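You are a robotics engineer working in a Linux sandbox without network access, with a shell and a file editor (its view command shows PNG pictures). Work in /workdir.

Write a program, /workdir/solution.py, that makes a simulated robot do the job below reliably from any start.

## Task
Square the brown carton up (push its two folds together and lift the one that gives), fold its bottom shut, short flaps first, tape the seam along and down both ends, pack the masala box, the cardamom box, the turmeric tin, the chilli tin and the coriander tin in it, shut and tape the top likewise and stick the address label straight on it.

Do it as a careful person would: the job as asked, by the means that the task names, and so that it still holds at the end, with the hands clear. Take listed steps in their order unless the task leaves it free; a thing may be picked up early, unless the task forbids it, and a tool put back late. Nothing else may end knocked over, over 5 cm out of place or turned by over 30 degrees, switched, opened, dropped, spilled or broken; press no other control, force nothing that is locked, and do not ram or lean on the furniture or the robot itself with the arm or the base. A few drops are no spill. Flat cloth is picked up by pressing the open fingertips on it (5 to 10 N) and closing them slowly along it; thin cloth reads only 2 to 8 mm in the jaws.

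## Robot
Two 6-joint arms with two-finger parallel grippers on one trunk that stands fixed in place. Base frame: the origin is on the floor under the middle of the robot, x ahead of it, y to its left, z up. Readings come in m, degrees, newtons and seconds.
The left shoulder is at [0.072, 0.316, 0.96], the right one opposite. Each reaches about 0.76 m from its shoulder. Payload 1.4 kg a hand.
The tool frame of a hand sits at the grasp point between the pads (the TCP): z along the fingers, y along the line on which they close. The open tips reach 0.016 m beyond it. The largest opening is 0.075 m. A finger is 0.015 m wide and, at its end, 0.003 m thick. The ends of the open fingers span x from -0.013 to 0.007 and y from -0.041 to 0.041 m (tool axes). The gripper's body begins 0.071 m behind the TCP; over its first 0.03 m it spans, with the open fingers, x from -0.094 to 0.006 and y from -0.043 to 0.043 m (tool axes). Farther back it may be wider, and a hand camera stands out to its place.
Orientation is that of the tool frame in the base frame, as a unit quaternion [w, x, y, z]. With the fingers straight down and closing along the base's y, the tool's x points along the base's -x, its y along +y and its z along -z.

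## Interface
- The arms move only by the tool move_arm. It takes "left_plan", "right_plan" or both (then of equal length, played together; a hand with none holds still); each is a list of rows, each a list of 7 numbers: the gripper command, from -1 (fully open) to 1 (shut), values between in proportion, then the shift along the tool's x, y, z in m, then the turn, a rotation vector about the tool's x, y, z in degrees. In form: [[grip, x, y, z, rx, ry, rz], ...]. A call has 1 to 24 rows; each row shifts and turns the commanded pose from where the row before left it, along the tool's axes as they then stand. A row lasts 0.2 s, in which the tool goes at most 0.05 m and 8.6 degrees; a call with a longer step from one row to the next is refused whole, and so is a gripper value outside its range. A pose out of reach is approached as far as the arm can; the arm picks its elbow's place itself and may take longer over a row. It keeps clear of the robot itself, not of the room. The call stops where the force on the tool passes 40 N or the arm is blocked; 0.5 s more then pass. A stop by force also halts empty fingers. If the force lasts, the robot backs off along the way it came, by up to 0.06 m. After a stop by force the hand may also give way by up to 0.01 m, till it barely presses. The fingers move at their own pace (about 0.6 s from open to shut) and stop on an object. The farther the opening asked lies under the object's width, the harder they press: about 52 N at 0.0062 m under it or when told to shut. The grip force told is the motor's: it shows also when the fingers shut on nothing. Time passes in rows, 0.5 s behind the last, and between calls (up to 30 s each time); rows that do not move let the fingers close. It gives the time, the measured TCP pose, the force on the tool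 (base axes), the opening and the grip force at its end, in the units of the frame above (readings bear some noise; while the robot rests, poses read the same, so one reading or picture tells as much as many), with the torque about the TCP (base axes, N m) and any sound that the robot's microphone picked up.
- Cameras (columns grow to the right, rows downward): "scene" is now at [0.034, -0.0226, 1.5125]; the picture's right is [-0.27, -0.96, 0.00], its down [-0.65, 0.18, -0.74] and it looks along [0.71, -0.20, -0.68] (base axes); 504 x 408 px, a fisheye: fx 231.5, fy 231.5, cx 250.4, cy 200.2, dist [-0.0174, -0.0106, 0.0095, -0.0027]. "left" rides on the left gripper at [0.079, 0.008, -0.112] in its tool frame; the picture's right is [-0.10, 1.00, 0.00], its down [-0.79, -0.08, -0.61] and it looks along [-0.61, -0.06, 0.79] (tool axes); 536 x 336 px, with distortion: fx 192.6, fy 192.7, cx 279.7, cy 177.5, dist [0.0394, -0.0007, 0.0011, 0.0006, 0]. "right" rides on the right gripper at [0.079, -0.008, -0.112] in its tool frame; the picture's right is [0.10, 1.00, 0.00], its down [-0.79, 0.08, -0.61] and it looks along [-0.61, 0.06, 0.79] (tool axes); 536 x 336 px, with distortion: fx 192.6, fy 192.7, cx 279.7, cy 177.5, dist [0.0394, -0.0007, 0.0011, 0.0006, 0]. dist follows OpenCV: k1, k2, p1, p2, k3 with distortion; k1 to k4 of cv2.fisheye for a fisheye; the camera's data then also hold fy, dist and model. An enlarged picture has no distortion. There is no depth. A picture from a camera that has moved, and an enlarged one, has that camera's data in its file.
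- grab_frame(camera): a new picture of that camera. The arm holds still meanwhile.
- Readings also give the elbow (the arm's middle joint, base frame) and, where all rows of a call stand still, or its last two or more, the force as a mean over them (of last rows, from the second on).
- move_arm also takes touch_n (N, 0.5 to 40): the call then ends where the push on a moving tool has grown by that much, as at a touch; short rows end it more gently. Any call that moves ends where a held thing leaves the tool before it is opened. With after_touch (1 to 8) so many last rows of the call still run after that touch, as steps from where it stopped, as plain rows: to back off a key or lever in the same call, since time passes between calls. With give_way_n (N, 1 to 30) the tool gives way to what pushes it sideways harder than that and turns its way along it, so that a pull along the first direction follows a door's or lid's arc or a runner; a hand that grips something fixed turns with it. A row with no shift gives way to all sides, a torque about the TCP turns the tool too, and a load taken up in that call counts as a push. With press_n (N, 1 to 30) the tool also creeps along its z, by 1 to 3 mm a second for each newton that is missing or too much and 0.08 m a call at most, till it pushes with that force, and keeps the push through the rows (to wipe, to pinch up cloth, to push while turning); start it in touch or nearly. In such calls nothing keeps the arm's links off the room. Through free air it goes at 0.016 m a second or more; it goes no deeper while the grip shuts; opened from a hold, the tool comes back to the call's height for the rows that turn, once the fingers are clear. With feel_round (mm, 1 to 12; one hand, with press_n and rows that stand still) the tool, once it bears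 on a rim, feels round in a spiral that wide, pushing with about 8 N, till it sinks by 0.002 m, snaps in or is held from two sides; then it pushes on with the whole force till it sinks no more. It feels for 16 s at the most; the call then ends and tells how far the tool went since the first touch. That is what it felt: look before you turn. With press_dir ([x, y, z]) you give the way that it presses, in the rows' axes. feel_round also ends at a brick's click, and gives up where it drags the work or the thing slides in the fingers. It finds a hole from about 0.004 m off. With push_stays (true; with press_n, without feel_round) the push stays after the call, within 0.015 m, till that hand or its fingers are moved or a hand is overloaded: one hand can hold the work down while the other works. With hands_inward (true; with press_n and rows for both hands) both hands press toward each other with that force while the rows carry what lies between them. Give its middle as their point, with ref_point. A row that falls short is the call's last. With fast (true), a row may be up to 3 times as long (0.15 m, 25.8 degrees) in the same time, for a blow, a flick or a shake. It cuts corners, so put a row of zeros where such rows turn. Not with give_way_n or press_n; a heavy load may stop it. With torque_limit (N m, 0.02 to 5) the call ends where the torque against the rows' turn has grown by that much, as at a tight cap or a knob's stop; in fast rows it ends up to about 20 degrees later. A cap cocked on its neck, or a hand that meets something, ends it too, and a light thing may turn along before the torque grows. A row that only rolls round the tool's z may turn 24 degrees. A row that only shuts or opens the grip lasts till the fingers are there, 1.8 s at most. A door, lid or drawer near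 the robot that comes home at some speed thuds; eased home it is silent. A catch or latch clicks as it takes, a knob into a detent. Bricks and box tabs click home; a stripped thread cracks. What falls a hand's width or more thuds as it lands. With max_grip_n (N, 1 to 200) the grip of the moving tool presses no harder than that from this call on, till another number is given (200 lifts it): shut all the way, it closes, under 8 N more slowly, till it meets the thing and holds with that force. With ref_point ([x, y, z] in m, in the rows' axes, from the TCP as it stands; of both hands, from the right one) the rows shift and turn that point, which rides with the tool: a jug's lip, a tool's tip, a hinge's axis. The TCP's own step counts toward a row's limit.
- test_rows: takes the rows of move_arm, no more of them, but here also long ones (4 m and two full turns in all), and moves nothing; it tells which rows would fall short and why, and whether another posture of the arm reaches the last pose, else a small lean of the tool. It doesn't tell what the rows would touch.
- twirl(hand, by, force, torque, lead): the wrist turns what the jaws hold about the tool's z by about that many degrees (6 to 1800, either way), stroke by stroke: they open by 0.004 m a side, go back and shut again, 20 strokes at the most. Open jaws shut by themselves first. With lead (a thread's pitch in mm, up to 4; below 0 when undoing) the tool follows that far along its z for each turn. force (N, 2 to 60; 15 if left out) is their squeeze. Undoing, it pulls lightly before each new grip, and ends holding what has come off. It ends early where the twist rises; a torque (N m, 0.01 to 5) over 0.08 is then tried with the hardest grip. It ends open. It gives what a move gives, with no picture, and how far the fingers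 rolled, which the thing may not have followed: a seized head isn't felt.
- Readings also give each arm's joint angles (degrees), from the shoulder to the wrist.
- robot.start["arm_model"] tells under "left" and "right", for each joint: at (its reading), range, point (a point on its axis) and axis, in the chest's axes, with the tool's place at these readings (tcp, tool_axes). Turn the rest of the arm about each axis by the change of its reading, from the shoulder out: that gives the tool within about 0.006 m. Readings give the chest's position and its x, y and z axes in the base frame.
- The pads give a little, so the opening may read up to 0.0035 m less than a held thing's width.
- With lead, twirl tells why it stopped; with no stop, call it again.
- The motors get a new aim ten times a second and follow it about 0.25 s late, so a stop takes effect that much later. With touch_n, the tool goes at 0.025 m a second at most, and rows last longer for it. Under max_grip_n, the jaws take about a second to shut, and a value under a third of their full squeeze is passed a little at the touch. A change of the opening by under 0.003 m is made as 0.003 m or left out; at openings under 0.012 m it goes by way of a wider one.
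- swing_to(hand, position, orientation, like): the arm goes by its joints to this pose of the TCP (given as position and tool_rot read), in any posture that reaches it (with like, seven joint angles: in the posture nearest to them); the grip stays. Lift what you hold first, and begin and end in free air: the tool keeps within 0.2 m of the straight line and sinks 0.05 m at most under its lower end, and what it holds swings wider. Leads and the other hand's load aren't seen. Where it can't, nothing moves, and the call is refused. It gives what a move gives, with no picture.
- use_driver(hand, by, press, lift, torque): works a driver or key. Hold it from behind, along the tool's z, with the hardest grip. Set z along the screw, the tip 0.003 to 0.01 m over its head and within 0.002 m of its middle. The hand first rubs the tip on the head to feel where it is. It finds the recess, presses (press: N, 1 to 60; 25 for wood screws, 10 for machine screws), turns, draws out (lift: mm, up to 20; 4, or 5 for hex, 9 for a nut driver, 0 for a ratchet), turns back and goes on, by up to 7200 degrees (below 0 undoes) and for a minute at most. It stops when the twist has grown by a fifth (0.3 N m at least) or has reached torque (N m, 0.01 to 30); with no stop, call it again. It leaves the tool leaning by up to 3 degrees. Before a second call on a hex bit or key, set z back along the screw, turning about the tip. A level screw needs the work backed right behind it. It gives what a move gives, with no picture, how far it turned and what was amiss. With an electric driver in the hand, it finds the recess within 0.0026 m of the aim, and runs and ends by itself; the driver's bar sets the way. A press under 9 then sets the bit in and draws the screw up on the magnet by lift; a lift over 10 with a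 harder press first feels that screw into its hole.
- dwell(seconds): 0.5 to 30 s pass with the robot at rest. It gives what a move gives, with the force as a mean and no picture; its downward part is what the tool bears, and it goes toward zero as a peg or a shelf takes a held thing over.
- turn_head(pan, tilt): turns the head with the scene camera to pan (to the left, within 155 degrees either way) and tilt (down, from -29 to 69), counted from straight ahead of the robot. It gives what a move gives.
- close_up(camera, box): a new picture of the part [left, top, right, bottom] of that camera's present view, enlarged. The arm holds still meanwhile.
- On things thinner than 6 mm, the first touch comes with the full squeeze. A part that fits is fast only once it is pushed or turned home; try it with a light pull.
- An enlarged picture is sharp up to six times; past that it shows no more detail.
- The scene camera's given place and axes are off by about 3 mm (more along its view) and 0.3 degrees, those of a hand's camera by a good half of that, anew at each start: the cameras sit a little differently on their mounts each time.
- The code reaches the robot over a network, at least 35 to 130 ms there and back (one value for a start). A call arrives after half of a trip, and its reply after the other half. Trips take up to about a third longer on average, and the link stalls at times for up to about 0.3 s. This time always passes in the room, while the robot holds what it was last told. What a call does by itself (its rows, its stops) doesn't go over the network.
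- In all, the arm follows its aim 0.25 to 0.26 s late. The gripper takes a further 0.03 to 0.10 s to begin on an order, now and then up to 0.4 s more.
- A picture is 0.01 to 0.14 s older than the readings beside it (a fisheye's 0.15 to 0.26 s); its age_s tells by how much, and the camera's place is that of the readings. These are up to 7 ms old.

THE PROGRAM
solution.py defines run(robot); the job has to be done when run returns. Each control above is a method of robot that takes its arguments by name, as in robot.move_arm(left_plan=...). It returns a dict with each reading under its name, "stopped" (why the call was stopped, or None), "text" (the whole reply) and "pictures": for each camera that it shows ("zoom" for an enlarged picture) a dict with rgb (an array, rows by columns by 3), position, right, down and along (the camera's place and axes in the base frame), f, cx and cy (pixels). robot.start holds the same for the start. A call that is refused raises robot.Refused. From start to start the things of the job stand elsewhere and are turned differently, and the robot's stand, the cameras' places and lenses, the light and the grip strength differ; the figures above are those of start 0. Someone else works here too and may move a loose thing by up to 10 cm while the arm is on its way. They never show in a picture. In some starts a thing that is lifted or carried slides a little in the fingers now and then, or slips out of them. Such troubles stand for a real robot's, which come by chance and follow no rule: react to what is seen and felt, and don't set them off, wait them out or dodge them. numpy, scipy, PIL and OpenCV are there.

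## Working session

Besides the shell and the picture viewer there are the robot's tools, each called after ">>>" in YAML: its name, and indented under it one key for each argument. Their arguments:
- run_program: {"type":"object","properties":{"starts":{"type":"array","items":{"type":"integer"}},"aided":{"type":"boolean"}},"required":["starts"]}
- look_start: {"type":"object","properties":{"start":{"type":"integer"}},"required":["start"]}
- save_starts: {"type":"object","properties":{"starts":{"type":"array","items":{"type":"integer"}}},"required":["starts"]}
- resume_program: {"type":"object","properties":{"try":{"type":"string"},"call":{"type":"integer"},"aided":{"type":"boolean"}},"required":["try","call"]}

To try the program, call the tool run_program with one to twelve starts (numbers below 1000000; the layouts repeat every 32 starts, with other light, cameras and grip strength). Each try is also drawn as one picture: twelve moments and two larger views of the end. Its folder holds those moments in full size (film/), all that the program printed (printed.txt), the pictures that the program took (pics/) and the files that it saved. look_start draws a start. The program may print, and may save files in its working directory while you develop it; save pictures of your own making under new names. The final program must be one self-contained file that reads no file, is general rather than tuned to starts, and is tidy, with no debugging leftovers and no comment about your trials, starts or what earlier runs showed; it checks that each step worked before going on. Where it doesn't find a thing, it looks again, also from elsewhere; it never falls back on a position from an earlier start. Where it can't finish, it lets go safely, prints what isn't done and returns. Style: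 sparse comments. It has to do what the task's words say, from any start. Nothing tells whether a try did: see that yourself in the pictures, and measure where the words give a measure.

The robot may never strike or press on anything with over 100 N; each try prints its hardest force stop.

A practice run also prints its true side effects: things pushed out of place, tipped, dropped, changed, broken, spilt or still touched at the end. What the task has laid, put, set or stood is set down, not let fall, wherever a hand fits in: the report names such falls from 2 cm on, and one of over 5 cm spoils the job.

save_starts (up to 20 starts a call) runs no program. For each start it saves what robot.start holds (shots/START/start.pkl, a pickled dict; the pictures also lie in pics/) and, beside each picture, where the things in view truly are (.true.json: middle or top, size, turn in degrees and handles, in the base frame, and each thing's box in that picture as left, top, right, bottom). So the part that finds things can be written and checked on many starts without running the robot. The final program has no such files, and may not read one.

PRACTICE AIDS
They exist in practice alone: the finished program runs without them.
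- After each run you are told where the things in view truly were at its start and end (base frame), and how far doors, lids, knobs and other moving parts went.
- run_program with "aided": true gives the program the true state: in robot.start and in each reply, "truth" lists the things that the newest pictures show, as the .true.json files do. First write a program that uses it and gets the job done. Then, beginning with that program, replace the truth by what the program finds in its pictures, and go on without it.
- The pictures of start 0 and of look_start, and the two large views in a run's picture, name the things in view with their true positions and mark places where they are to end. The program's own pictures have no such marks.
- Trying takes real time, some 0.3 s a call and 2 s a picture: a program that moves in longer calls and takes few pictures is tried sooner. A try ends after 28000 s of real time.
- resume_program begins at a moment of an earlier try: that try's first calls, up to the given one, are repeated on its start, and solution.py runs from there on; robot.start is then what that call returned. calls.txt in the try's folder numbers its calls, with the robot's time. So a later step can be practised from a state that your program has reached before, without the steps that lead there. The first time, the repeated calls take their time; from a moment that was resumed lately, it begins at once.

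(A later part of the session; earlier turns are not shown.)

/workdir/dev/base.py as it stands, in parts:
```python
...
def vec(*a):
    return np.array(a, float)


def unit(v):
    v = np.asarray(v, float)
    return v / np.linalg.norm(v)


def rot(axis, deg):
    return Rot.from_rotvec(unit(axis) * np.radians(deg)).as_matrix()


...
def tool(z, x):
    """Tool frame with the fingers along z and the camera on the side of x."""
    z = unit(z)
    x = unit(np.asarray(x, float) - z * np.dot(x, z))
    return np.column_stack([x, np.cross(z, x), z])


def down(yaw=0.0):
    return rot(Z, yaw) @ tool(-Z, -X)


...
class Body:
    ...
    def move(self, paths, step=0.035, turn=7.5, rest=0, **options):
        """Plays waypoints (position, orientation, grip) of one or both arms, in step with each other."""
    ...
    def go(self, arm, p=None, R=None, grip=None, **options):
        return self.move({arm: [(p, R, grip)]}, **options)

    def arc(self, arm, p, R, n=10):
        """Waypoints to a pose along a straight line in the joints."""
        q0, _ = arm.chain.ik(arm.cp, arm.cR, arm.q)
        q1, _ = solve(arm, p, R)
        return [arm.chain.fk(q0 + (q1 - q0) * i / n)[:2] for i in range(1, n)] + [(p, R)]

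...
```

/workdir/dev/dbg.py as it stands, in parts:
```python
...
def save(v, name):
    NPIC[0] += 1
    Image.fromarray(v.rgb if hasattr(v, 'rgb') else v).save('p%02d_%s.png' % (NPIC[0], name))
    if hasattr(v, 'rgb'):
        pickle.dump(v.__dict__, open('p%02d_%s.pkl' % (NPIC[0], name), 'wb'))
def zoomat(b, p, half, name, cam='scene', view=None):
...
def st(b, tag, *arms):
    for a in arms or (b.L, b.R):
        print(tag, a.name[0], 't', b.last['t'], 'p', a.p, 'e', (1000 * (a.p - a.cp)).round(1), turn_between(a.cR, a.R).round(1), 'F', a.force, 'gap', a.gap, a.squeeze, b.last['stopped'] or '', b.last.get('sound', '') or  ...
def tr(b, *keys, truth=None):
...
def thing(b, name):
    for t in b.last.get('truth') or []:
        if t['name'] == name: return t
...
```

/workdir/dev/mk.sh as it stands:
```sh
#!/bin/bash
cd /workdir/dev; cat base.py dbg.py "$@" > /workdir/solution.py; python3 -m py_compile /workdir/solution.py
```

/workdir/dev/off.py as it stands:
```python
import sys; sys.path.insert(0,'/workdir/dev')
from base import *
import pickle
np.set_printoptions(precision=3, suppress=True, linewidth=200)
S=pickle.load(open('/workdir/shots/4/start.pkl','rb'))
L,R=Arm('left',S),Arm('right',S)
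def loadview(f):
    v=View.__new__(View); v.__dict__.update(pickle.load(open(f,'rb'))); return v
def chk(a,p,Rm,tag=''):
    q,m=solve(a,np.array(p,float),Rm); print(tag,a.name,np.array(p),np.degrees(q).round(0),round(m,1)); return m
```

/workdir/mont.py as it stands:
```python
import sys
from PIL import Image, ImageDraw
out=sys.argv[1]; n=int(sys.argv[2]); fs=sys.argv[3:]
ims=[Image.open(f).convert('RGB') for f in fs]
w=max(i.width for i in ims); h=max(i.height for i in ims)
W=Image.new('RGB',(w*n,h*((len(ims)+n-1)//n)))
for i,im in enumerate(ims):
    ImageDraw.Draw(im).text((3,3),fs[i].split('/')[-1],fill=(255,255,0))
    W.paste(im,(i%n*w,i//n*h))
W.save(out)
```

>>> run_program:
  starts: [28]
  aided: true

```text
start 28: the program ran to its end; ended at 58 s after 31 calls; force stops 1, the hardest at 41 N; side effects: none; picture: runs/021_start28/film.png
truly, at the start (base frame, m): brown carton middle [0.415, 0.075, 0.742], turned -90.0 degrees; masala box middle [0.49, 0.444, 0.758], turned -144.0 degrees; brown carton inside top [0.37, 0.075, 0.818], turned -90.0 degrees; cardamom box middle [0.553, 0.277, 0.758], turned 27.0 degrees; turmeric tin middle [0.27, 0.364, 0.76], turned -55.0 degrees; chilli tin middle [0.374, 0.37, 0.76], turned 18.0 degrees; coriander tin middle [0.624, 0.187, 0.76], turned -115.0 degrees; address label middle [0.405, -0.43, 0.815], turned -90.0 degrees; label feeder middle [0.431, -0.43, 0.777], turned -90.0 degrees; red tape gun middle [0.438, -0.281, 0.769], turned 2.0 degrees; brown carton left bottom flap middle [0.33, 0.11, 0.748], turned to 0.0 degrees (shut 90.0, open 0.0); brown carton left wall middle [0.415, 0.11, 0.748], turned to 2.0 degrees (shut 90.0, open 0.0); brown carton front bottom flap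 middle [0.326, 0.075, 0.742], turned to 0.0 degrees (shut 90.0, open 0.0); brown carton left top flap middle [0.5, 0.11, 0.748], turned to 0.0 degrees (shut 90.0, open 0.0); brown carton right bottom flap middle [0.33, -0.11, 0.744], turned to -0.0 degrees (shut 90.0, open 0.0); brown carton front top flap middle [0.504, 0.075, 0.742], turned to 0.0 degrees (shut 90.0, open 0.0)
truly, at the end (base frame, m): brown carton middle [0.406, 0.049, 0.742], turned -90.0 degrees; masala box middle [0.49, 0.444, 0.758], turned -144.0 degrees; brown carton inside top [0.361, 0.049, 0.818], turned -90.0 degrees; cardamom box middle [0.553, 0.277, 0.758], turned 27.0 degrees; turmeric tin middle [0.27, 0.364, 0.76], turned -55.0 degrees; chilli tin middle [0.374, 0.37, 0.76], turned 18.0 degrees; coriander tin middle [0.624, 0.187, 0.76], turned -115.0 degrees; address label middle [0.405, -0.43, 0.815], turned -90.0 degrees; brown carton right wall middle [0.406, -0.072, 0.818], turned to 82.9 degrees (shut 90.0, open 0.0); brown carton right bottom flap middle [0.321, -0.072, 0.818], turned to -0.0 degrees (shut 90.0, open 0.0); brown carton right top flap middle [0.491, -0.072, 0.818], turned to -0.0 degrees (shut 90.0, open 0.0); red tape gun middle [0.438, -0.281, 0.769], turned 2.0 degrees; brown carton left wall middle [0.405, 0.152, 0.818], turned to 82.9 degrees (shut 90.0, open 0.0); brown carton back wall middle [0.406, 0.031, 0.894], turned to 97.1 degrees (shut 90.0, open 0.0); brown carton left top flap middle [0.49, 0.152, 0.818], turned to -0.0 degrees (shut 90.0, open 0.0); brown carton left bottom flap middle [0.32, 0.151, 0.818], turned to -0.0 degrees (shut 90.0, open 0.0)
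truly, parts that move: brown carton left bottom flap turns from 90 (shut) to 0 (open) degrees: 0 at the start, 0 to 0 on the way, -0 at the end; brown carton left wall turns from 90 (shut) to 0 (open) degrees: 2 at the start, 2 to 111.6 on the way, 82.9 at the end; brown carton front bottom flap turns from 90 (shut) to 0 (open) degrees: 0 at the start, 0 to 0.1 on the way, 0.1 at the end; brown carton left top flap turns from 90 (shut) to 0 (open) degrees: 0 at the start, 0 to 0 on the way, -0 at the end; brown carton right bottom flap turns from 90 (shut) to 0 (open) degrees: -0 at the start, -0 to -0 on the way, -0 at the end; brown carton front top flap turns from 90 (shut) to 0 (open) degrees: 0 at the start, 0 to 0.1 on the way, 0.1 at the end; brown carton right wall turns from 90 (shut) to 0 (open) degrees: 2 at the start, 2 to 135 on the way, 82.9 at the end; brown carton back wall turns from 90 (shut) to 0 (open) degrees: 178 at the start, 45 to 178 on the way, 97.1 at the end
   truth: bbf=0; brown carton [0.416, 0.08, 0.742] yaw -90.0 tilt 0; bw=178; lbf=0; ltf=0; lw=2; rbf=-0; rw=2
12 R [-0.1594  0.7798] [-12.1  -3.2] L [0.2117 0.7497] [11.5  8.6] 2.0 [0.74, 0.755]
18 R [-0.1571  0.7824] [-16.3   1. ] L [0.2116 0.7499] [16.9 11.9] 2.0 [0.74, 0.757]
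22 R [-0.156   0.7827] [-19.3   1.3] L [0.2112 0.75  ] [18.6  9.6] 2.0 [0.74, 0.757]
26 R [-0.1544  0.7831] [-22.8  -0.7] L [0.2104 0.7502] [21.6 12.2] 2.0 [0.74, 0.757]
30 R [-0.1525  0.7828] [-25.2   0.5] L [0.2093 0.7503] [26.4 13.4] 10.4 [0.74, 0.744]
25 R [-0.1501  0.8133] [-5.7 -0.9] L [0.2143 0.7494] [8.3 8.7] 21.7 [0.74, 0.745]
45 R [-0.1231  0.8556] [-7.5 -0.4] L [0.2144 0.7494] [7.1 7.5] 41.7 [0.74, 0.744]
70 R [-0.0569  0.896 ] [-4.5  0.7] L [0.2144 0.7494] [6.8 8.9] 73.8 [0.74, 0.745]
85 R [-0.0143  0.9048] [-5.8 -0.8] L [0.2144 0.7494] [7.2 8.7] 89.9 [0.742, 0.747]
   truth: brown carton [0.415, 0.095, 0.742] yaw -91.0 tilt 0; bw=148; fbf=0; lbf=-0; ltf=-0; lw=32; rbf=-0; rw=32
   truth: brown carton [0.415, 0.095, 0.742] yaw -91.0 tilt 0; fbf=0; lbf=-0; ltf=-0; lw=32; rbf=-0; rtf=-0; rw=32
45 R [-0.1083  0.8607] [-5.2  2.1] L [0.215  0.7494] [4.1 7.4] 37.5 [0.415, 0.095, 0.742]
65 R [-0.0681  0.8934] [-8.7  7.5] L [0.215  0.7493] [4.3 7.4] 58.1 [0.415, 0.095, 0.742]
85 R [-0.0203  0.9111] [-6.6 20.6] L [0.2151 0.7493] [5.1 7.4] 78.0 [0.415, 0.095, 0.743]
   truth: bbf=-0; brown carton [0.415, 0.095, 0.742] yaw -91.0 tilt 0; btf=-0; bw=102; lbf=-0; lw=78; rbf=-0; rtf=-0; rw=78
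105 R [0.06   0.9106] [-1.4  7.5] 111.6 [0.415, 0.095, 0.742]
125 R [0.098 0.881] [-4.3  1.5] 134.1 [0.414, 0.08, 0.742]
   [t=50.3] STOP stopped in row 8 (right hand): the force on the tool passed its limit at 41 N (the readings are from after the stop); the commanded pose is now the measured one
145 R [0.1046 0.8761] [2.4 9.6] 135.0 [0.414, 0.079, 0.742]
   truth: brown carton [0.406, 0.049, 0.742] yaw -90.0 tilt 0; bw=97; lbf=-0; ltf=-0; lw=83; rbf=-0; rtf=-0; rw=83
```

```bash
cd /workdir/dev; tail -4 ../runs/021_start28/calls.txt; cat > t5.py <<'EOF'
from off import *
# flap frame: e = along flap toward hinge, n = outward normal
for arm,s in ((R,30),(L,-30)):
  for sx in (1,-1):
    print(arm.name,sx)
    for dip in (15,30):
        z=rot(Y,dip)@rot(Z,s)@X; n=rot(Y,dip)@Z
        R0=tool(z,sx*np.cross(n,z))
        chk(arm,(0.30,0.03,0.91),R0,'grip%d'%dip)
    # final: box long axis along X
    for yaw in (90,-90):
        F=rot(Z,yaw)@rot(Y,100)
        R1=tool(F@rot(Z,s)@X,sx*np.cross(F@Z,F@rot(Z,s)@X))
        chk(arm,np.array((0.42,0.03,0.975))+0.075*rot(Z,yaw)@X,R1,'end%d'%yaw)
EOF
python3 t5.py
```

```text
28 50.3 s close_up
29 54.4 s move_arm
30 58.2 s move_arm
31 58.3 s close_up
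right 1
grip15 right [0.3  0.03 0.91] [ 60.  21. 160. -76. 118. 105.] 11.6
grip30 right [0.3  0.03 0.91] [ 57.   7. 156. -45. 111. 117.] 1.2
end90 right [0.42  0.105 0.975] [40. 57. 36. 95. 73. 48.] -99.0
end-90 right [ 0.42  -0.045  0.975] [  44.    7.  110.   34.  104. -137.] -18.5
right -1
grip15 right [0.3  0.03 0.91] [ 74.  22. 147. -61. 132. -70.] 26.5
grip30 right [0.3  0.03 0.91] [ 71.  11. 141. -31. 123. -55.] 33.8
end90 right [0.42  0.105 0.975] [  47.   68.    9.  121.   74. -132.] -99.0
end-90 right [ 0.42  -0.045  0.975] [ 36.  17.  89.  44. 100.  36.] 44.0
left 1
grip15 left [0.3  0.03 0.91] [ 70.  16. 160. -69. 128. -72.] 14.6
grip30 left [0.3  0.03 0.91] [ 67.  -0. 154. -34. 120. -58.] 20.8
end90 left [0.42  0.105 0.975] [28. 10. 98. 41. 96. 29.] 46.9
end-90 left [ 0.42  -0.045  0.975] [  43.   63.   19.  122.   76. -137.] -99.0
left -1
grip15 left [0.3  0.03 0.91] [ 51.  18. 171. -86. 109. 102.] 1.9
grip30 left [0.3  0.03 0.91] [ 48.  -2. 166. -48. 103. 112.] 5.6
end90 left [0.42  0.105 0.975] [  36.   -1.  120.   31.  100. -144.] -25.9
end-90 left [ 0.42  -0.045  0.975] [ 36.  79.  -8. 124.  76.  42.] -99.0
```

```bash
cd /workdir/dev; cat >> dbg.py <<'EOF'
def peek(b, p, half=70, name='look', *more):
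    zoomat(b, np.array(p), half, name)
    if b.truth:
        b.last['truth'] = b.truth
        tr(b, 'now', 'brown carton', *more)
EOF
cat > e11.py <<'EOF'
def run(robot):
    b = Body(robot); L, R = b.L, b.R
    s = 30
    def Rg(F):
        z = F @ rot(Z, s) @ X; return tool(z, -np.cross(F @ Z, z))
    R0 = Rg(rot(Y, 25)); g = vec(0.298, 0.03, 0.897)
    b.move({R: [(vec(0.26, -0.1, 1.02),)], L: [(vec(0.33, 0.36, 1.0), down())]})
    b.move({R: b.arc(R, g - 0.06 * R0[:, 2], R0)}); b.go(R, grip=-0.3)
    b.go(R, g, step=0.01); peek(b, (0.38, 0.03, 0.85))
    b.go(R, grip=1); st(b, 'grip', R); tr(b, 'now', 'brown carton')
    b.go(R, g + 0.13 * Z, Rg(rot(Y, 45)), step=0.015); peek(b, (0.38, 0.03, 0.9))
    F1 = rot(Z, -90) @ rot(Y, 80); e = vec(0.42, 0.03 - 0.079, 0.975)
    b.move({R: b.arc(R, e + 0.05 * Z, Rg(F1))}, step=0.015, turn=4, rest=2); st(b, 'hang', R); peek(b, (0.42, 0.03, 0.9))
    b.go(R, e, step=0.008, rest=2); st(b, 'down', R); peek(b, (0.42, 0.03, 0.9))
    b.go(R, e - 0.01 * Y - 0.003 * Z, Rg(rot(Z, -90) @ rot(Y, 100)), step=0.008, rest=2); st(b, 'down', R); peek(b, (0.42, 0.03, 0.9))
EOF
./mk.sh e11.py
```

```text
(no output)
```

>>> resume_program:
  try: "021_start28"
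  call: 30
  aided: true

```text
start 28: the program ran to its end; ended at 83 s after 16 calls; force stops 1, the hardest at 41 N; side effects: spice carton back bottom is still touched; picture: runs/022_start28/film.png
truly, at the start (base frame, m): brown carton middle [0.415, 0.075, 0.742], turned -90.0 degrees; masala box middle [0.49, 0.444, 0.758], turned -144.0 degrees; brown carton inside top [0.37, 0.075, 0.818], turned -90.0 degrees; cardamom box middle [0.553, 0.277, 0.758], turned 27.0 degrees; turmeric tin middle [0.27, 0.364, 0.76], turned -55.0 degrees; chilli tin middle [0.374, 0.37, 0.76], turned 18.0 degrees; coriander tin middle [0.624, 0.187, 0.76], turned -115.0 degrees; address label middle [0.405, -0.43, 0.815], turned -90.0 degrees; label feeder middle [0.431, -0.43, 0.777], turned -90.0 degrees; red tape gun middle [0.438, -0.281, 0.769], turned 2.0 degrees; brown carton left bottom flap middle [0.33, 0.11, 0.748], turned to 0.0 degrees (shut 90.0, open 0.0); brown carton left wall middle [0.415, 0.11, 0.748], turned to 2.0 degrees (shut 90.0, open 0.0); brown carton front bottom flap middle [0.326, 0.075, 0.742], turned to 0.0 degrees (shut 90.0, open 0.0); brown carton left top flap middle [0.5, 0.11, 0.748], turned to 0.0 degrees (shut 90.0, open 0.0); brown carton right bottom flap middle [0.33, -0.11, 0.744], turned to -0.0 degrees (shut 90.0, open 0.0); brown carton front top flap middle [0.504, 0.075, 0.742], turned to 0.0 degrees (shut 90.0, open 0.0)
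truly, at the end (base frame, m): brown carton middle [0.44, 0.086, 0.869], turned 178.0 degrees; masala box middle [0.49, 0.444, 0.758], turned -144.0 degrees; brown carton inside top [0.438, 0.009, 0.914], turned 178.0 degrees; cardamom box middle [0.553, 0.277, 0.758], turned 27.0 degrees; turmeric tin middle [0.27, 0.364, 0.76], turned -55.0 degrees; chilli tin middle [0.374, 0.37, 0.76], turned 18.0 degrees; coriander tin middle [0.624, 0.187, 0.76], turned -115.0 degrees; address label middle [0.405, -0.43, 0.815], turned -90.0 degrees; brown carton back bottom flap middle [0.455, -0.072, 0.957], turned to -6.9 degrees (shut 90.0, open 0.0); brown carton back wall middle [0.453, -0.068, 0.869], turned to 82.9 degrees (shut 90.0, open 0.0); brown carton right bottom flap middle [0.337, 0.014, 0.956], turned to -0.0 degrees (shut 90.0, open 0.0); brown carton left bottom flap middle [0.56, 0.005, 0.951], turned to -0.0 degrees (shut 90.0, open 0.0); brown carton front bottom flap middle [0.442, 0.085, 0.958], turned to 1.2 degrees (shut 90.0, open 0.0); brown carton right wall middle [0.335, 0.013, 0.871], turned to 97.1 degrees (shut 90.0, open 0.0); brown carton left wall middle [0.558, 0.005, 0.866], turned to 97.1 degrees (shut 90.0, open 0.0); brown carton back top flap middle [0.45, -0.07, 0.78], turned to -3.9 degrees (shut 90.0, open 0.0)
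truly, parts that move: brown carton left bottom flap turns from 90 (shut) to 0 (open) degrees: 0 at the start, 0 to 0 on the way, -0 at the end; brown carton left wall turns from 90 (shut) to 0 (open) degrees: 2 at the start, 2 to 135 on the way, 97.1 at the end; brown carton front bottom flap turns from 90 (shut) to 0 (open) degrees: 0 at the start, 0 to 1.2 on the way, 1.2 at the end; brown carton left top flap turns from 90 (shut) to 0 (open) degrees: 0 at the start, 0 to 0 on the way, -0 at the end; brown carton right bottom flap turns from 90 (shut) to 0 (open) degrees: -0 at the start, -0 to -0 on the way, -0 at the end; brown carton front top flap turns from 90 (shut) to 0 (open) degrees: 0 at the start, 0 to 0.1 on the way, 0.1 at the end; brown carton right wall turns from 90 (shut) to 0 (open) degrees: 2 at the start, 2 to 135 on the way, 97.1 at the end; brown carton back wall turns from 90 (shut) to 0 (open) degrees: 178 at the start, 45 to 178 on the way, 82.9 at the end
   truth: bbf=1; brown carton [0.407, 0.05, 0.742] yaw -90.0 tilt 0; btf=-0; bw=92; fbf=1; lbf=-0; lw=88; rbf=-0; rw=88
grip r t 68.8 p [0.302  0.0313 0.9246] e [ 4.   1.3 27.6] [ 4.7 -0.6  0.4] F [-1.3  -0.77  6.17] gap 0.0026 58.4  
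   truth: bbf=-20; brown carton [0.414, 0.055, 0.742] yaw -92.0 tilt 0; btf=0; bw=93; fbf=1; lbf=-0; lw=87; rbf=-0; rw=87
   truth: bbf=-6; brown carton [0.281, 0.049, 0.829] yaw -91.0 tilt 39; btf=0; bw=94; fbf=1; lbf=-0; lw=86; rbf=-0; rw=86
hang r t 79.0 p [ 0.4155 -0.0473  1.0302] e [-4.5  1.7  5.2] [-1.5 -0.  -1. ] F [-4.37 -4.38 -4.27] gap 0.0026 58.3  
   truth: bbf=-7; brown carton [0.438, 0.066, 0.87] yaw -180.0 tilt 72; btf=0; bw=94; fbf=1; lbf=-0; lw=86; rbf=-0; rw=86
down r t 81.6 p [ 0.4228 -0.054   0.9839] e [ 2.8 -5.   8.9] [ 1.  -1.9  0.6] F [2.73 2.52 5.34] gap 0.0026 58.2  
   truth: bbf=12; brown carton [0.433, 0.075, 0.871] yaw 177.0 tilt 90; btf=0; bw=82; fbf=1; lbf=-0; lw=98; rbf=-0; rw=98
down r t 83.4 p [ 0.4285 -0.0657  0.9844] e [ 8.5 -6.7 12.4] [ 1.5 -3.8  0. ] F [-1.52 -0.39  8.97] gap 0.0026 58.0  
   truth: bbf=-7; brown carton [0.44, 0.086, 0.869] yaw 178.0 tilt 90; btf=-4; bw=83; fbf=1; lbf=-0; lw=97; rbf=-0; rw=97
```

```bash
cd /workdir; python3 mont.py /tmp/a.png 3 runs/022_start28/p0[1-7]*.png
```

```text
(no output)
```

View /tmp/a.png

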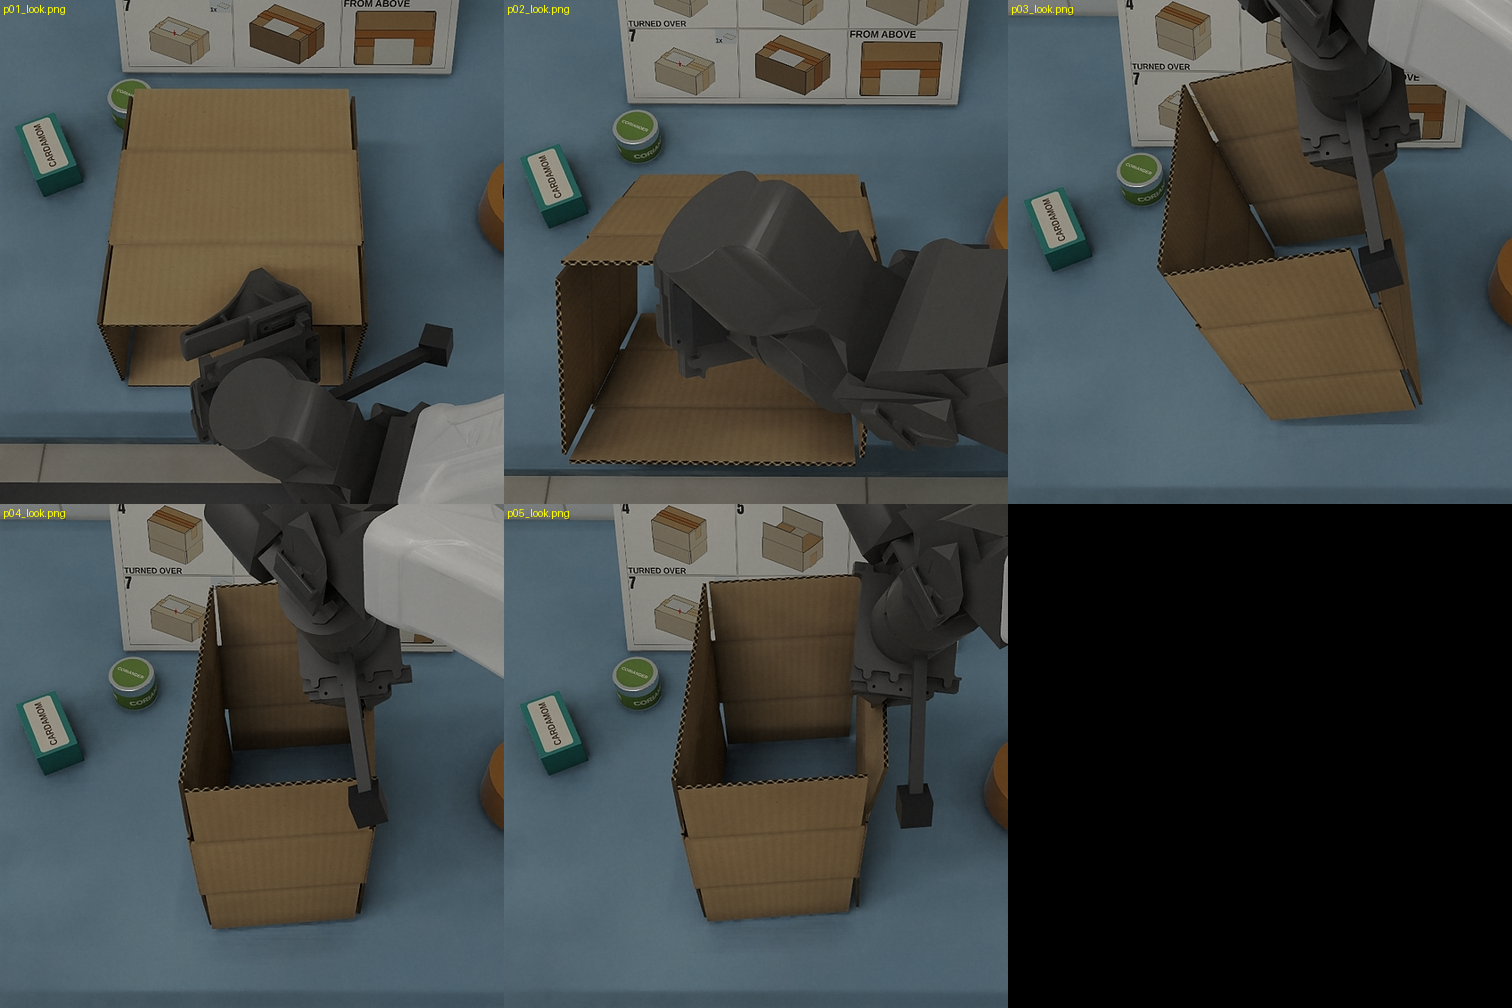

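```bash
cd /workdir/dev; tail -3 ../runs/022_start28/calls.txt; cat > e12.py <<'EOF'
def run(robot):
    b = Body(robot); L, R = b.L, b.R
    b.go(R, R.p + vec(-0.025, -0.012, -0.004), rot(X, 18) @ rot(Y, -3) @ R.R, step=0.008)
    peek(b, (0.42, 0.03, 0.9))
    def hinge(name):
        t = thing(b, 'brown carton %s bottom flap' % name); print(t); return np.array(t['pivot'])
    hn, hf = hinge('right'), hinge('left')
    def tip(h, u, a, Rt, r=0.056):
        a = np.radians(a)
        return h + r * (np.sin(a) * u + np.cos(a) * Z) + 0.008 * (np.sin(a) * Z - np.cos(a) * u) - 0.014 * Rt[:, 2] + 0.015 * Y
    Rt = rot(X, -8) @ rot(Y, -8) @ down()
    b.move({L: [(tip(hn, X, -30, Rt) + 0.05 * Z, Rt, 1), (tip(hn, X, -30, Rt),)]}, step=0.02)
    for top in (95, 150):
        b.move({L: [(tip(hn, X, a, Rt),) for a in range(0, top + 1, 15 if top == 150 else 19)]}, step=0.015, rest=2); st(b, top); peek(b, (0.42, 0.03, 0.9))
        b.move({L: [(tip(hn, X, a, Rt),) for a in range(top, -31, -30)]}, step=0.015); peek(b, (0.42, 0.03, 0.9))
    Rt = rot(X, -15) @ rot(Y, -30) @ down()
    b.move({L: [(L.cp + 0.06 * Z,), (tip(hf, -X, -15, Rt) + 0.05 * Z, Rt), (tip(hf, -X, -15, Rt),)]}, step=0.02)
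    b.move({L: [(tip(hf, -X, a, Rt),) for a in range(0, 151, 15)]}, step=0.015, rest=2); st(b, 'far'); peek(b, (0.42, 0.03, 0.9))
    b.move({L: [(tip(hf, -X, 100, Rt),), (tip(hf, -X, 70, Rt) + 0.1 * Z,), (vec(0.35, 0.25, 1.05),)]}, step=0.015); peek(b, (0.42, 0.03, 0.9))
EOF
./mk.sh e12.py
```

```text
44 81.6 s close_up
45 83.4 s move_arm
46 83.4 s close_up
```

>>> resume_program:
  try: "022_start28"
  call: 45
  aided: true

```text
start 28: the program ran to its end; ended at 111 s after 17 calls; force stops 0; side effects: spice carton back bottom is still touched; picture: runs/023_start28/film.png
truly, at the start (base frame, m): brown carton middle [0.415, 0.075, 0.742], turned -90.0 degrees; masala box middle [0.49, 0.444, 0.758], turned -144.0 degrees; brown carton inside top [0.37, 0.075, 0.818], turned -90.0 degrees; cardamom box middle [0.553, 0.277, 0.758], turned 27.0 degrees; turmeric tin middle [0.27, 0.364, 0.76], turned -55.0 degrees; chilli tin middle [0.374, 0.37, 0.76], turned 18.0 degrees; coriander tin middle [0.624, 0.187, 0.76], turned -115.0 degrees; address label middle [0.405, -0.43, 0.815], turned -90.0 degrees; label feeder middle [0.431, -0.43, 0.777], turned -90.0 degrees; red tape gun middle [0.438, -0.281, 0.769], turned 2.0 degrees; brown carton left bottom flap middle [0.33, 0.11, 0.748], turned to 0.0 degrees (shut 90.0, open 0.0); brown carton left wall middle [0.415, 0.11, 0.748], turned to 2.0 degrees (shut 90.0, open 0.0); brown carton front bottom flap middle [0.326, 0.075, 0.742], turned to 0.0 degrees (shut 90.0, open 0.0); brown carton left top flap middle [0.5, 0.11, 0.748], turned to 0.0 degrees (shut 90.0, open 0.0); brown carton right bottom flap middle [0.33, -0.11, 0.744], turned to -0.0 degrees (shut 90.0, open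 0.0); brown carton front top flap middle [0.504, 0.075, 0.742], turned to 0.0 degrees (shut 90.0, open 0.0)
truly, at the end (base frame, m): brown carton middle [0.479, 0.095, 0.898], turned 179.0 degrees; masala box middle [0.49, 0.444, 0.758], turned -144.0 degrees; brown carton inside top [0.478, 0.01, 0.923], turned 179.0 degrees; cardamom box middle [0.553, 0.277, 0.758], turned 27.0 degrees; chilli tin middle [0.374, 0.37, 0.76], turned 18.0 degrees; coriander tin middle [0.624, 0.187, 0.76], turned -115.0 degrees; address label middle [0.405, -0.43, 0.815], turned -90.0 degrees; brown carton back bottom flap middle [0.417, -0.07, 0.948], turned to -12.5 degrees (shut 90.0, open 0.0); brown carton front bottom flap middle [0.48, 0.074, 0.984], turned to -0.9 degrees (shut 90.0, open 0.0); brown carton right bottom flap middle [0.338, 0.009, 0.966], turned to 1.5 degrees (shut 90.0, open 0.0); brown carton back wall middle [0.416, -0.04, 0.865], turned to 113.8 degrees (shut 90.0, open 0.0); brown carton left bottom flap middle [0.561, 0.004, 0.962], turned to -1.4 degrees (shut 90.0, open 0.0); brown carton right wall middle [0.336, 0.03, 0.883], turned to 66.2 degrees (shut 90.0, open 0.0); brown carton left wall middle [0.559, 0.025, 0.879], turned to 66.2 degrees (shut 90.0, open 0.0); brown carton back top flap middle [0.415, -0.018, 0.779], turned to 1.4 degrees (shut 90.0, open 0.0); brown carton right top flap middle [0.334, 0.051, 0.801], turned to -1.4 degrees (shut 90.0, open 0.0)
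truly, parts that move: brown carton left bottom flap turns from 90 (shut) to 0 (open) degrees: 0 at the start, -1.4 to 0 on the way, -1.4 at the end; brown carton left wall turns from 90 (shut) to 0 (open) degrees: 2 at the start, 2 to 97.5 on the way, 66.2 at the end; brown carton front bottom flap turns from 90 (shut) to 0 (open) degrees: 0 at the start, -0.9 to 7.8 on the way, -0.9 at the end; brown carton left top flap turns from 90 (shut) to 0 (open) degrees: 0 at the start, 0 to 0 on the way, -0 at the end; brown carton right bottom flap turns from 90 (shut) to 0 (open) degrees: -0 at the start, -0 to 1.9 on the way, 1.5 at the end; brown carton front top flap turns from 90 (shut) to 0 (open) degrees: 0 at the start, -0.5 to 0 on the way, -0.5 at the end; brown carton right wall turns from 90 (shut) to 0 (open) degrees: 82.9 at the start, 32.6 to 97.5 on the way, 66.2 at the end; brown carton right top flap turns from 90 (shut) to 0 (open) degrees: -0 at the start, -6.5 to -0 on the way, -1.4 at the end
   truth: bbf=-12; brown carton [0.441, 0.101, 0.904] yaw 178.0 tilt 103; btf=-1; bw=92; fbf=1; lbf=-0; lw=88; rbf=-0; rw=88
{'name': 'brown carton right bottom flap', 'centre': [0.322, 0.011, 0.967], 'handles': [[0.323, 0.027, 1.002]], 'moves': 'turns', 'axis': [0.07, 0.97, 0.23], 'pivot': [0.323, 0.02, 0.93], 'now': -0.0, 'shut_open': [90.0, 0.0]}
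{'name': 'brown carton left bottom flap', 'centre': [0.545, 0.002, 0.971], 'handles': [[0.543, -0.028, 0.995]], 'moves': 'turns', 'axis': [-0.07, -0.97, -0.23], 'pivot': [0.546, 0.011, 0.934], 'now': -0.0, 'shut_open': [90.0, 0.0]}
95 l t 93.0 p [0.3789 0.0315 0.9519] e [ 1.4 -5.4  5.1] [ 1.4 -1.  -0.4] F [-1.45 -0.23  8.33] gap 0.0 44.5  
95 r t 93.0 p [ 0.3943 -0.074   0.9736] e [-5.9  4.4 -2. ] [-1.7  2.4 -0.8] F [ 0.34  1.78 -1.08] gap 0.0026 57.7  
   truth: bbf=-18; brown carton [0.541, 0.043, 0.877] yaw 180.0 tilt 98; btf=6; bw=143; fbf=1; lbf=-0; rbf=2; rtf=-3; rw=37
   truth: bbf=-9; brown carton [0.482, 0.093, 0.906] yaw 178.0 tilt 107; btf=0; bw=113; fbf=1; lbf=-0; rbf=2; rtf=-1; rw=67
150 l t 99.4 p [0.3722 0.0233 0.9082] e [ 16.2 -13.6   9. ] [ 3.6 -4.2 -0.1] F [ 2.85  0.43 10.85] gap 0.0 44.4  
150 r t 99.4 p [ 0.3924 -0.0741  0.9715] e [-7.8  4.3 -4.1] [-1.7  3.1 -1.5] F [-0.64  0.4  -0.76] gap 0.0026 58.2  
   truth: bbf=-17; brown carton [0.543, 0.037, 0.875] yaw -179.0 tilt 98; btf=10; bw=147; fbf=8; ftf=-0; rbf=2; rtf=-6; rw=33
   truth: bbf=-9; brown carton [0.488, 0.09, 0.904] yaw 179.0 tilt 107; btf=2; bw=117; fbf=2; lbf=-1; rbf=2; rtf=-1; rw=63
   [t=106.4] left hand out of reach, approached as far as the arm can: row 14 (row 14: joint 4 at its end (1 is at the shoulder); short by 0.011 m and 1.0 degrees)
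   [t=107.4] left hand out of reach, approached as far as the arm can: row 2 (row 2: joint 4 at its end (1 is at the shoulder); short by 0.015 m and 0.0 degrees)
far l t 107.4 p [0.4972 0.0341 1.0352] e [0. 0. 0.] [0. 0. 0.] F [-1.1  0.7  1. ] gap 0.0 44.5  
far r t 107.4 p [ 0.3918 -0.0737  0.9718] e [-8.4  4.7 -3.8] [-1.6  3.4  0.2] F [ 0.  -0.2 -0.8] gap 0.0026 58.1  
   truth: bbf=-9; brown carton [0.488, 0.09, 0.903] yaw 179.0 tilt 107; btf=2; bw=117; fbf=2; lbf=-1; lw=63; rbf=2; rw=63
   [t=111.3] left hand out of reach, approached as far as the arm can: row 15 (row 15: joint 4 at its end (1 is at the shoulder); short by 0.015 m and 0.0 degrees)
   truth: bbf=-12; brown carton [0.479, 0.095, 0.898] yaw 179.0 tilt 104; btf=1; bw=114; fbf=-1; lbf=-1; lw=66; rbf=2; rw=66
```

```bash
cd /workdir; python3 mont.py /tmp/a.png 4 runs/023_start28/p0[1-7]*.png
```

```text
(no output)
```

View /tmp/a.png

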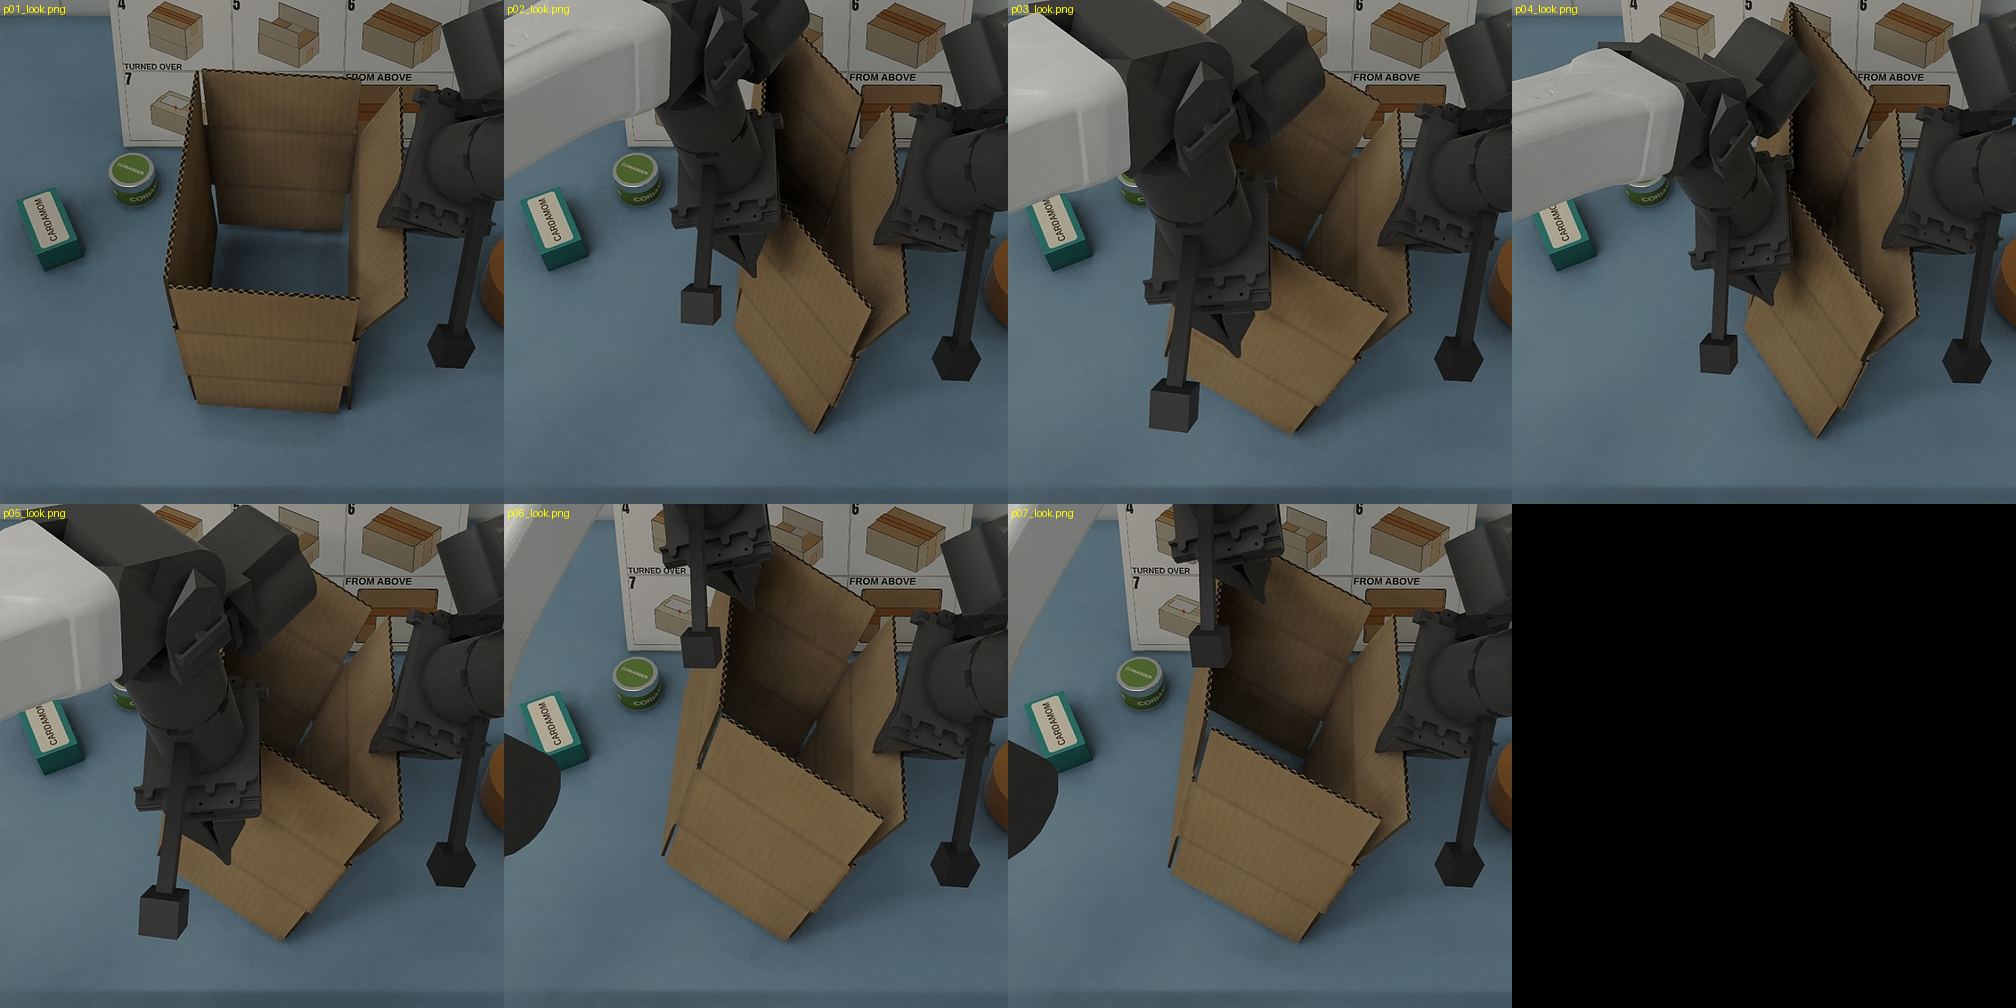

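```bash
cd /workdir/dev; cat > e13.py <<'EOF'
def run(robot):
    b = Body(robot); L, R = b.L, b.R
    s = 30
    def Rg(F):
        z = F @ rot(Z, s) @ X; return tool(z, -np.cross(F @ Z, z))
    R0 = Rg(rot(Y, 25)); g = vec(0.298, 0.03, 0.897)
    b.move({R: [(vec(0.26, -0.1, 1.02),)], L: [(vec(0.33, 0.36, 1.0), down())]})
    b.move({R: b.arc(R, g - 0.06 * R0[:, 2], R0)}); b.go(R, grip=-0.3)
    b.go(R, g, step=0.01)
    b.go(R, grip=1)
    b.go(R, g + 0.13 * Z, Rg(rot(Y, 45)), step=0.015)
    e = vec(0.35 + 0.079, 0.0, 0.984)
    b.move({R: b.arc(R, e + 0.04 * Z, Rg(rot(Y, 88)))}, step=0.015, turn=4)
    b.go(R, e, step=0.008); peek(b, (0.35, 0.0, 0.9))
    b.go(R, grip=0); b.go(R, R.cp + vec(0, -0.03, 0.05)); b.move({R: b.arc(R, vec(0.3, -0.2, 1.02), down())}); peek(b, (0.35, 0.0, 0.9))
    def hinge(name):
        t = thing(b, 'brown carton %s bottom flap' % name); print(t); return np.array(t['pivot'])
    hr, hl = hinge('right'), hinge('left')
    u = unit(hl - hr); w = np.cross(u, Z)
    def tip(arm, a, r=0.056):
        h, d = (hl, -u) if arm is L else (hr, u)
        Rt = rot(w, -12 * arm.side) @ rot(Y, -8) @ down(np.degrees(np.arctan2(w[1], w[0])))
        a = np.radians(a)
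        return h + r * (np.sin(a) * d + np.cos(a) * Z) + 0.008 * (np.sin(a) * Z - np.cos(a) * d) - 0.014 * Rt[:, 2] - 0.02 * w, Rt, 1
    b.move({a: [(tip(a, -30)[0] + 0.04 * Z - 0.02 * Y * -a.side, tip(a, -30)[1], 1), tip(a, -30)] for a in (L, R)}, step=0.02)
    for top in (45, 90, 140):
        b.move({k: [tip(k, a) for a in np.linspace(-15, top, top // 12)] for k in (L, R)}, step=0.015, rest=2); st(b, top); peek(b, (0.35, 0.0, 0.9))
        b.move({k: [tip(k, a) for a in np.linspace(top, -20, 6)] for k in (L, R)}, step=0.015); peek(b, (0.35, 0.0, 0.9))
EOF
./mk.sh e13.py
```

```text
(no output)
```

>>> resume_program:
  try: "021_start28"
  call: 30
  aided: true

```text
start 28: the program ran to its end; ended at 107 s after 27 calls; force stops 0; side effects: none; picture: runs/024_start28/film.png
truly, at the start (base frame, m): brown carton middle [0.415, 0.075, 0.742], turned -90.0 degrees; masala box middle [0.49, 0.444, 0.758], turned -144.0 degrees; brown carton inside top [0.37, 0.075, 0.818], turned -90.0 degrees; cardamom box middle [0.553, 0.277, 0.758], turned 27.0 degrees; turmeric tin middle [0.27, 0.364, 0.76], turned -55.0 degrees; chilli tin middle [0.374, 0.37, 0.76], turned 18.0 degrees; coriander tin middle [0.624, 0.187, 0.76], turned -115.0 degrees; address label middle [0.405, -0.43, 0.815], turned -90.0 degrees; label feeder middle [0.431, -0.43, 0.777], turned -90.0 degrees; red tape gun middle [0.438, -0.281, 0.769], turned 2.0 degrees; brown carton left bottom flap middle [0.33, 0.11, 0.748], turned to 0.0 degrees (shut 90.0, open 0.0); brown carton left wall middle [0.415, 0.11, 0.748], turned to 2.0 degrees (shut 90.0, open 0.0); brown carton front bottom flap middle [0.326, 0.075, 0.742], turned to 0.0 degrees (shut 90.0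, open 0.0); brown carton left top flap middle [0.5, 0.11, 0.748], turned to 0.0 degrees (shut 90.0, open 0.0); brown carton right bottom flap middle [0.33, -0.11, 0.744], turned to -0.0 degrees (shut 90.0, open 0.0); brown carton front top flap middle [0.504, 0.075, 0.742], turned to 0.0 degrees (shut 90.0, open 0.0)
truly, at the end (base frame, m): brown carton middle [0.278, 0.015, 0.866], turned -89.0 degrees; masala box middle [0.49, 0.444, 0.758], turned -144.0 degrees; brown carton inside top [0.355, 0.016, 0.911], turned -89.0 degrees; cardamom box middle [0.553, 0.277, 0.758], turned 27.0 degrees; turmeric tin middle [0.27, 0.364, 0.76], turned -55.0 degrees; chilli tin middle [0.374, 0.37, 0.76], turned 18.0 degrees; coriander tin middle [0.624, 0.187, 0.76], turned -115.0 degrees; address label middle [0.405, -0.43, 0.815], turned -90.0 degrees; brown carton left bottom flap middle [0.352, 0.089, 0.926], turned to 71.1 degrees (shut 90.0, open 0.0); brown carton right bottom flap middle [0.358, -0.063, 0.926], turned to 70.8 degrees (shut 90.0, open 0.0); brown carton left wall middle [0.353, 0.125, 0.866], turned to 87.4 degrees (shut 90.0, open 0.0); brown carton right wall middle [0.357, -0.099, 0.866], turned to 87.4 degrees (shut 90.0, open 0.0); brown carton front bottom flap middle [0.277, 0.015, 0.955], turned to -1.5 degrees (shut 90.0, open 0.0); brown carton back bottom flap middle [0.435, 0.011, 0.955], turned to -4.9 degrees (shut 90.0, open 0.0); brown carton left top flap middle [0.353, 0.125, 0.782], turned to -0.0 degrees (shut 90.0, open 0.0); brown carton right top flap middle [0.357, -0.099, 0.782], turned to -0.0 degrees (shut 90.0, open 0.0)
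truly, parts that move: brown carton left bottom flap turns from 90 (shut) to 0 (open) degrees: 0 at the start, 0 to 133.3 on the way, 71.1 at the end; brown carton left wall turns from 90 (shut) to 0 (open) degrees: 2 at the start, 2 to 88.7 on the way, 87.4 at the end; brown carton front bottom flap turns from 90 (shut) to 0 (open) degrees: 0 at the start, -3.3 to 1.3 on the way, -1.5 at the end; brown carton left top flap turns from 90 (shut) to 0 (open) degrees: 0 at the start, 0 to 0 on the way, -0 at the end; brown carton right bottom flap turns from 90 (shut) to 0 (open) degrees: -0 at the start, -0 to 132.8 on the way, 70.8 at the end; brown carton front top flap turns from 90 (shut) to 0 (open) degrees: 0 at the start, 0 to 0 on the way, 0 at the end; brown carton right wall turns from 90 (shut) to 0 (open) degrees: 82.9 at the start, 82.9 to 88.7 on the way, 87.4 at the end; brown carton right top flap turns from 90 (shut) to 0 (open) degrees: -0 at the start, -0 to -0 on the way, -0 at the end
   truth: bbf=-2; brown carton [0.27, 0.025, 0.872] yaw -91.0 tilt 90; btf=0; bw=95; fbf=1; lbf=-0; lw=85; rbf=-0; rw=85
   truth: bbf=-4; brown carton [0.27, 0.022, 0.866] yaw -90.0 tilt 90; bw=95; fbf=1; lbf=0; lw=85; rbf=-0; rtf=-0; rw=85
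{'name': 'brown carton right bottom flap', 'centre': [0.345, -0.096, 0.951], 'handles': [[0.321, -0.094, 0.981]], 'moves': 'turns', 'axis': [-1.0, 0.09, 0.0], 'pivot': [0.345, -0.096, 0.913], 'now': -0.0, 'shut_open': [90.0, 0.0]}
{'name': 'brown carton left bottom flap', 'centre': [0.347, 0.127, 0.951], 'handles': [[0.371, 0.125, 0.981]], 'moves': 'turns', 'axis': [1.0, -0.09, 0.0], 'pivot': [0.347, 0.127, 0.913], 'now': 0.0, 'shut_open': [90.0, 0.0]}
45 l t 89.0 p [0.3213 0.1086 0.9707] e [-3.5 12.5 -1.1] [-3.   0.4  1.7] F [-2.23  6.85  2.49] gap 0.0 44.9  
45 r t 89.0 p [ 0.3176 -0.0775  0.9753] e [ -5.7 -12.7   3.5] [ 1.8  0.5 -1.4] F [-2.24 -6.87  2.02] gap 0.0 44.7  
   truth: bbf=-4; brown carton [0.268, 0.017, 0.866] yaw -90.0 tilt 90; bw=95; fbf=1; lbf=23; ltf=-0; lw=85; rbf=22; rw=85
   truth: bbf=-4; brown carton [0.273, 0.016, 0.866] yaw -89.0 tilt 90; fbf=1; lbf=8; ltf=-0; lw=85; rbf=8; rtf=-0; rw=85
90 l t 94.9 p [0.3198 0.0821 0.9381] e [-4.8  8.   3.5] [-1.3  1.   0.7] F [ 0.22  4.64 11.97] gap 0.0 44.6  
90 r t 94.9 p [ 0.3145 -0.0526  0.9411] e [-9.  -9.9  6.5] [ 1.1  1.8 -1. ] F [-0.36 -2.74  5.69] gap 0.0 44.3  
   truth: bbf=-5; brown carton [0.271, 0.015, 0.866] yaw -89.0 tilt 90; bw=93; fbf=-3; lbf=80; ltf=-0; lw=87; rbf=79; rw=87
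   truth: bbf=-5; brown carton [0.276, 0.015, 0.866] yaw -89.0 tilt 90; fbf=-1; lbf=41; ltf=-0; lw=87; rbf=40; rtf=-0; rw=87
140 l t 103.3 p [0.3237 0.0829 0.8921] e [-1.  -5.   3.3] [ 1.   0.4 -0.7] F [-0.51 -1.43  4.16] gap 0.0 44.7  
140 r t 103.3 p [ 0.3195 -0.052   0.8969] e [-3.9  4.6  8.1] [-1.6  0.6  0.2] F [-0.51  1.55  3.69] gap 0.0 44.4  
   truth: brown carton [0.275, 0.015, 0.866] yaw -89.0 tilt 90; bw=93; fbf=-2; lbf=133; ltf=-0; lw=87; rbf=133; rtf=-0; rw=87
   truth: bbf=-5; brown carton [0.278, 0.015, 0.866] yaw -89.0 tilt 90; fbf=-2; lbf=71; ltf=-0; lw=87; rbf=71; rtf=-0; rw=87
```

```bash
cd /workdir; python3 mont.py /tmp/a.png 4 runs/024_start28/p0[1-8]*.png; python3 -c "
from PIL import Image
i=Image.open('/tmp/a.png'); i.resize((i.width*3//4,i.height*3//4)).save('/tmp/a.png')"
```

```text
(no output)
```

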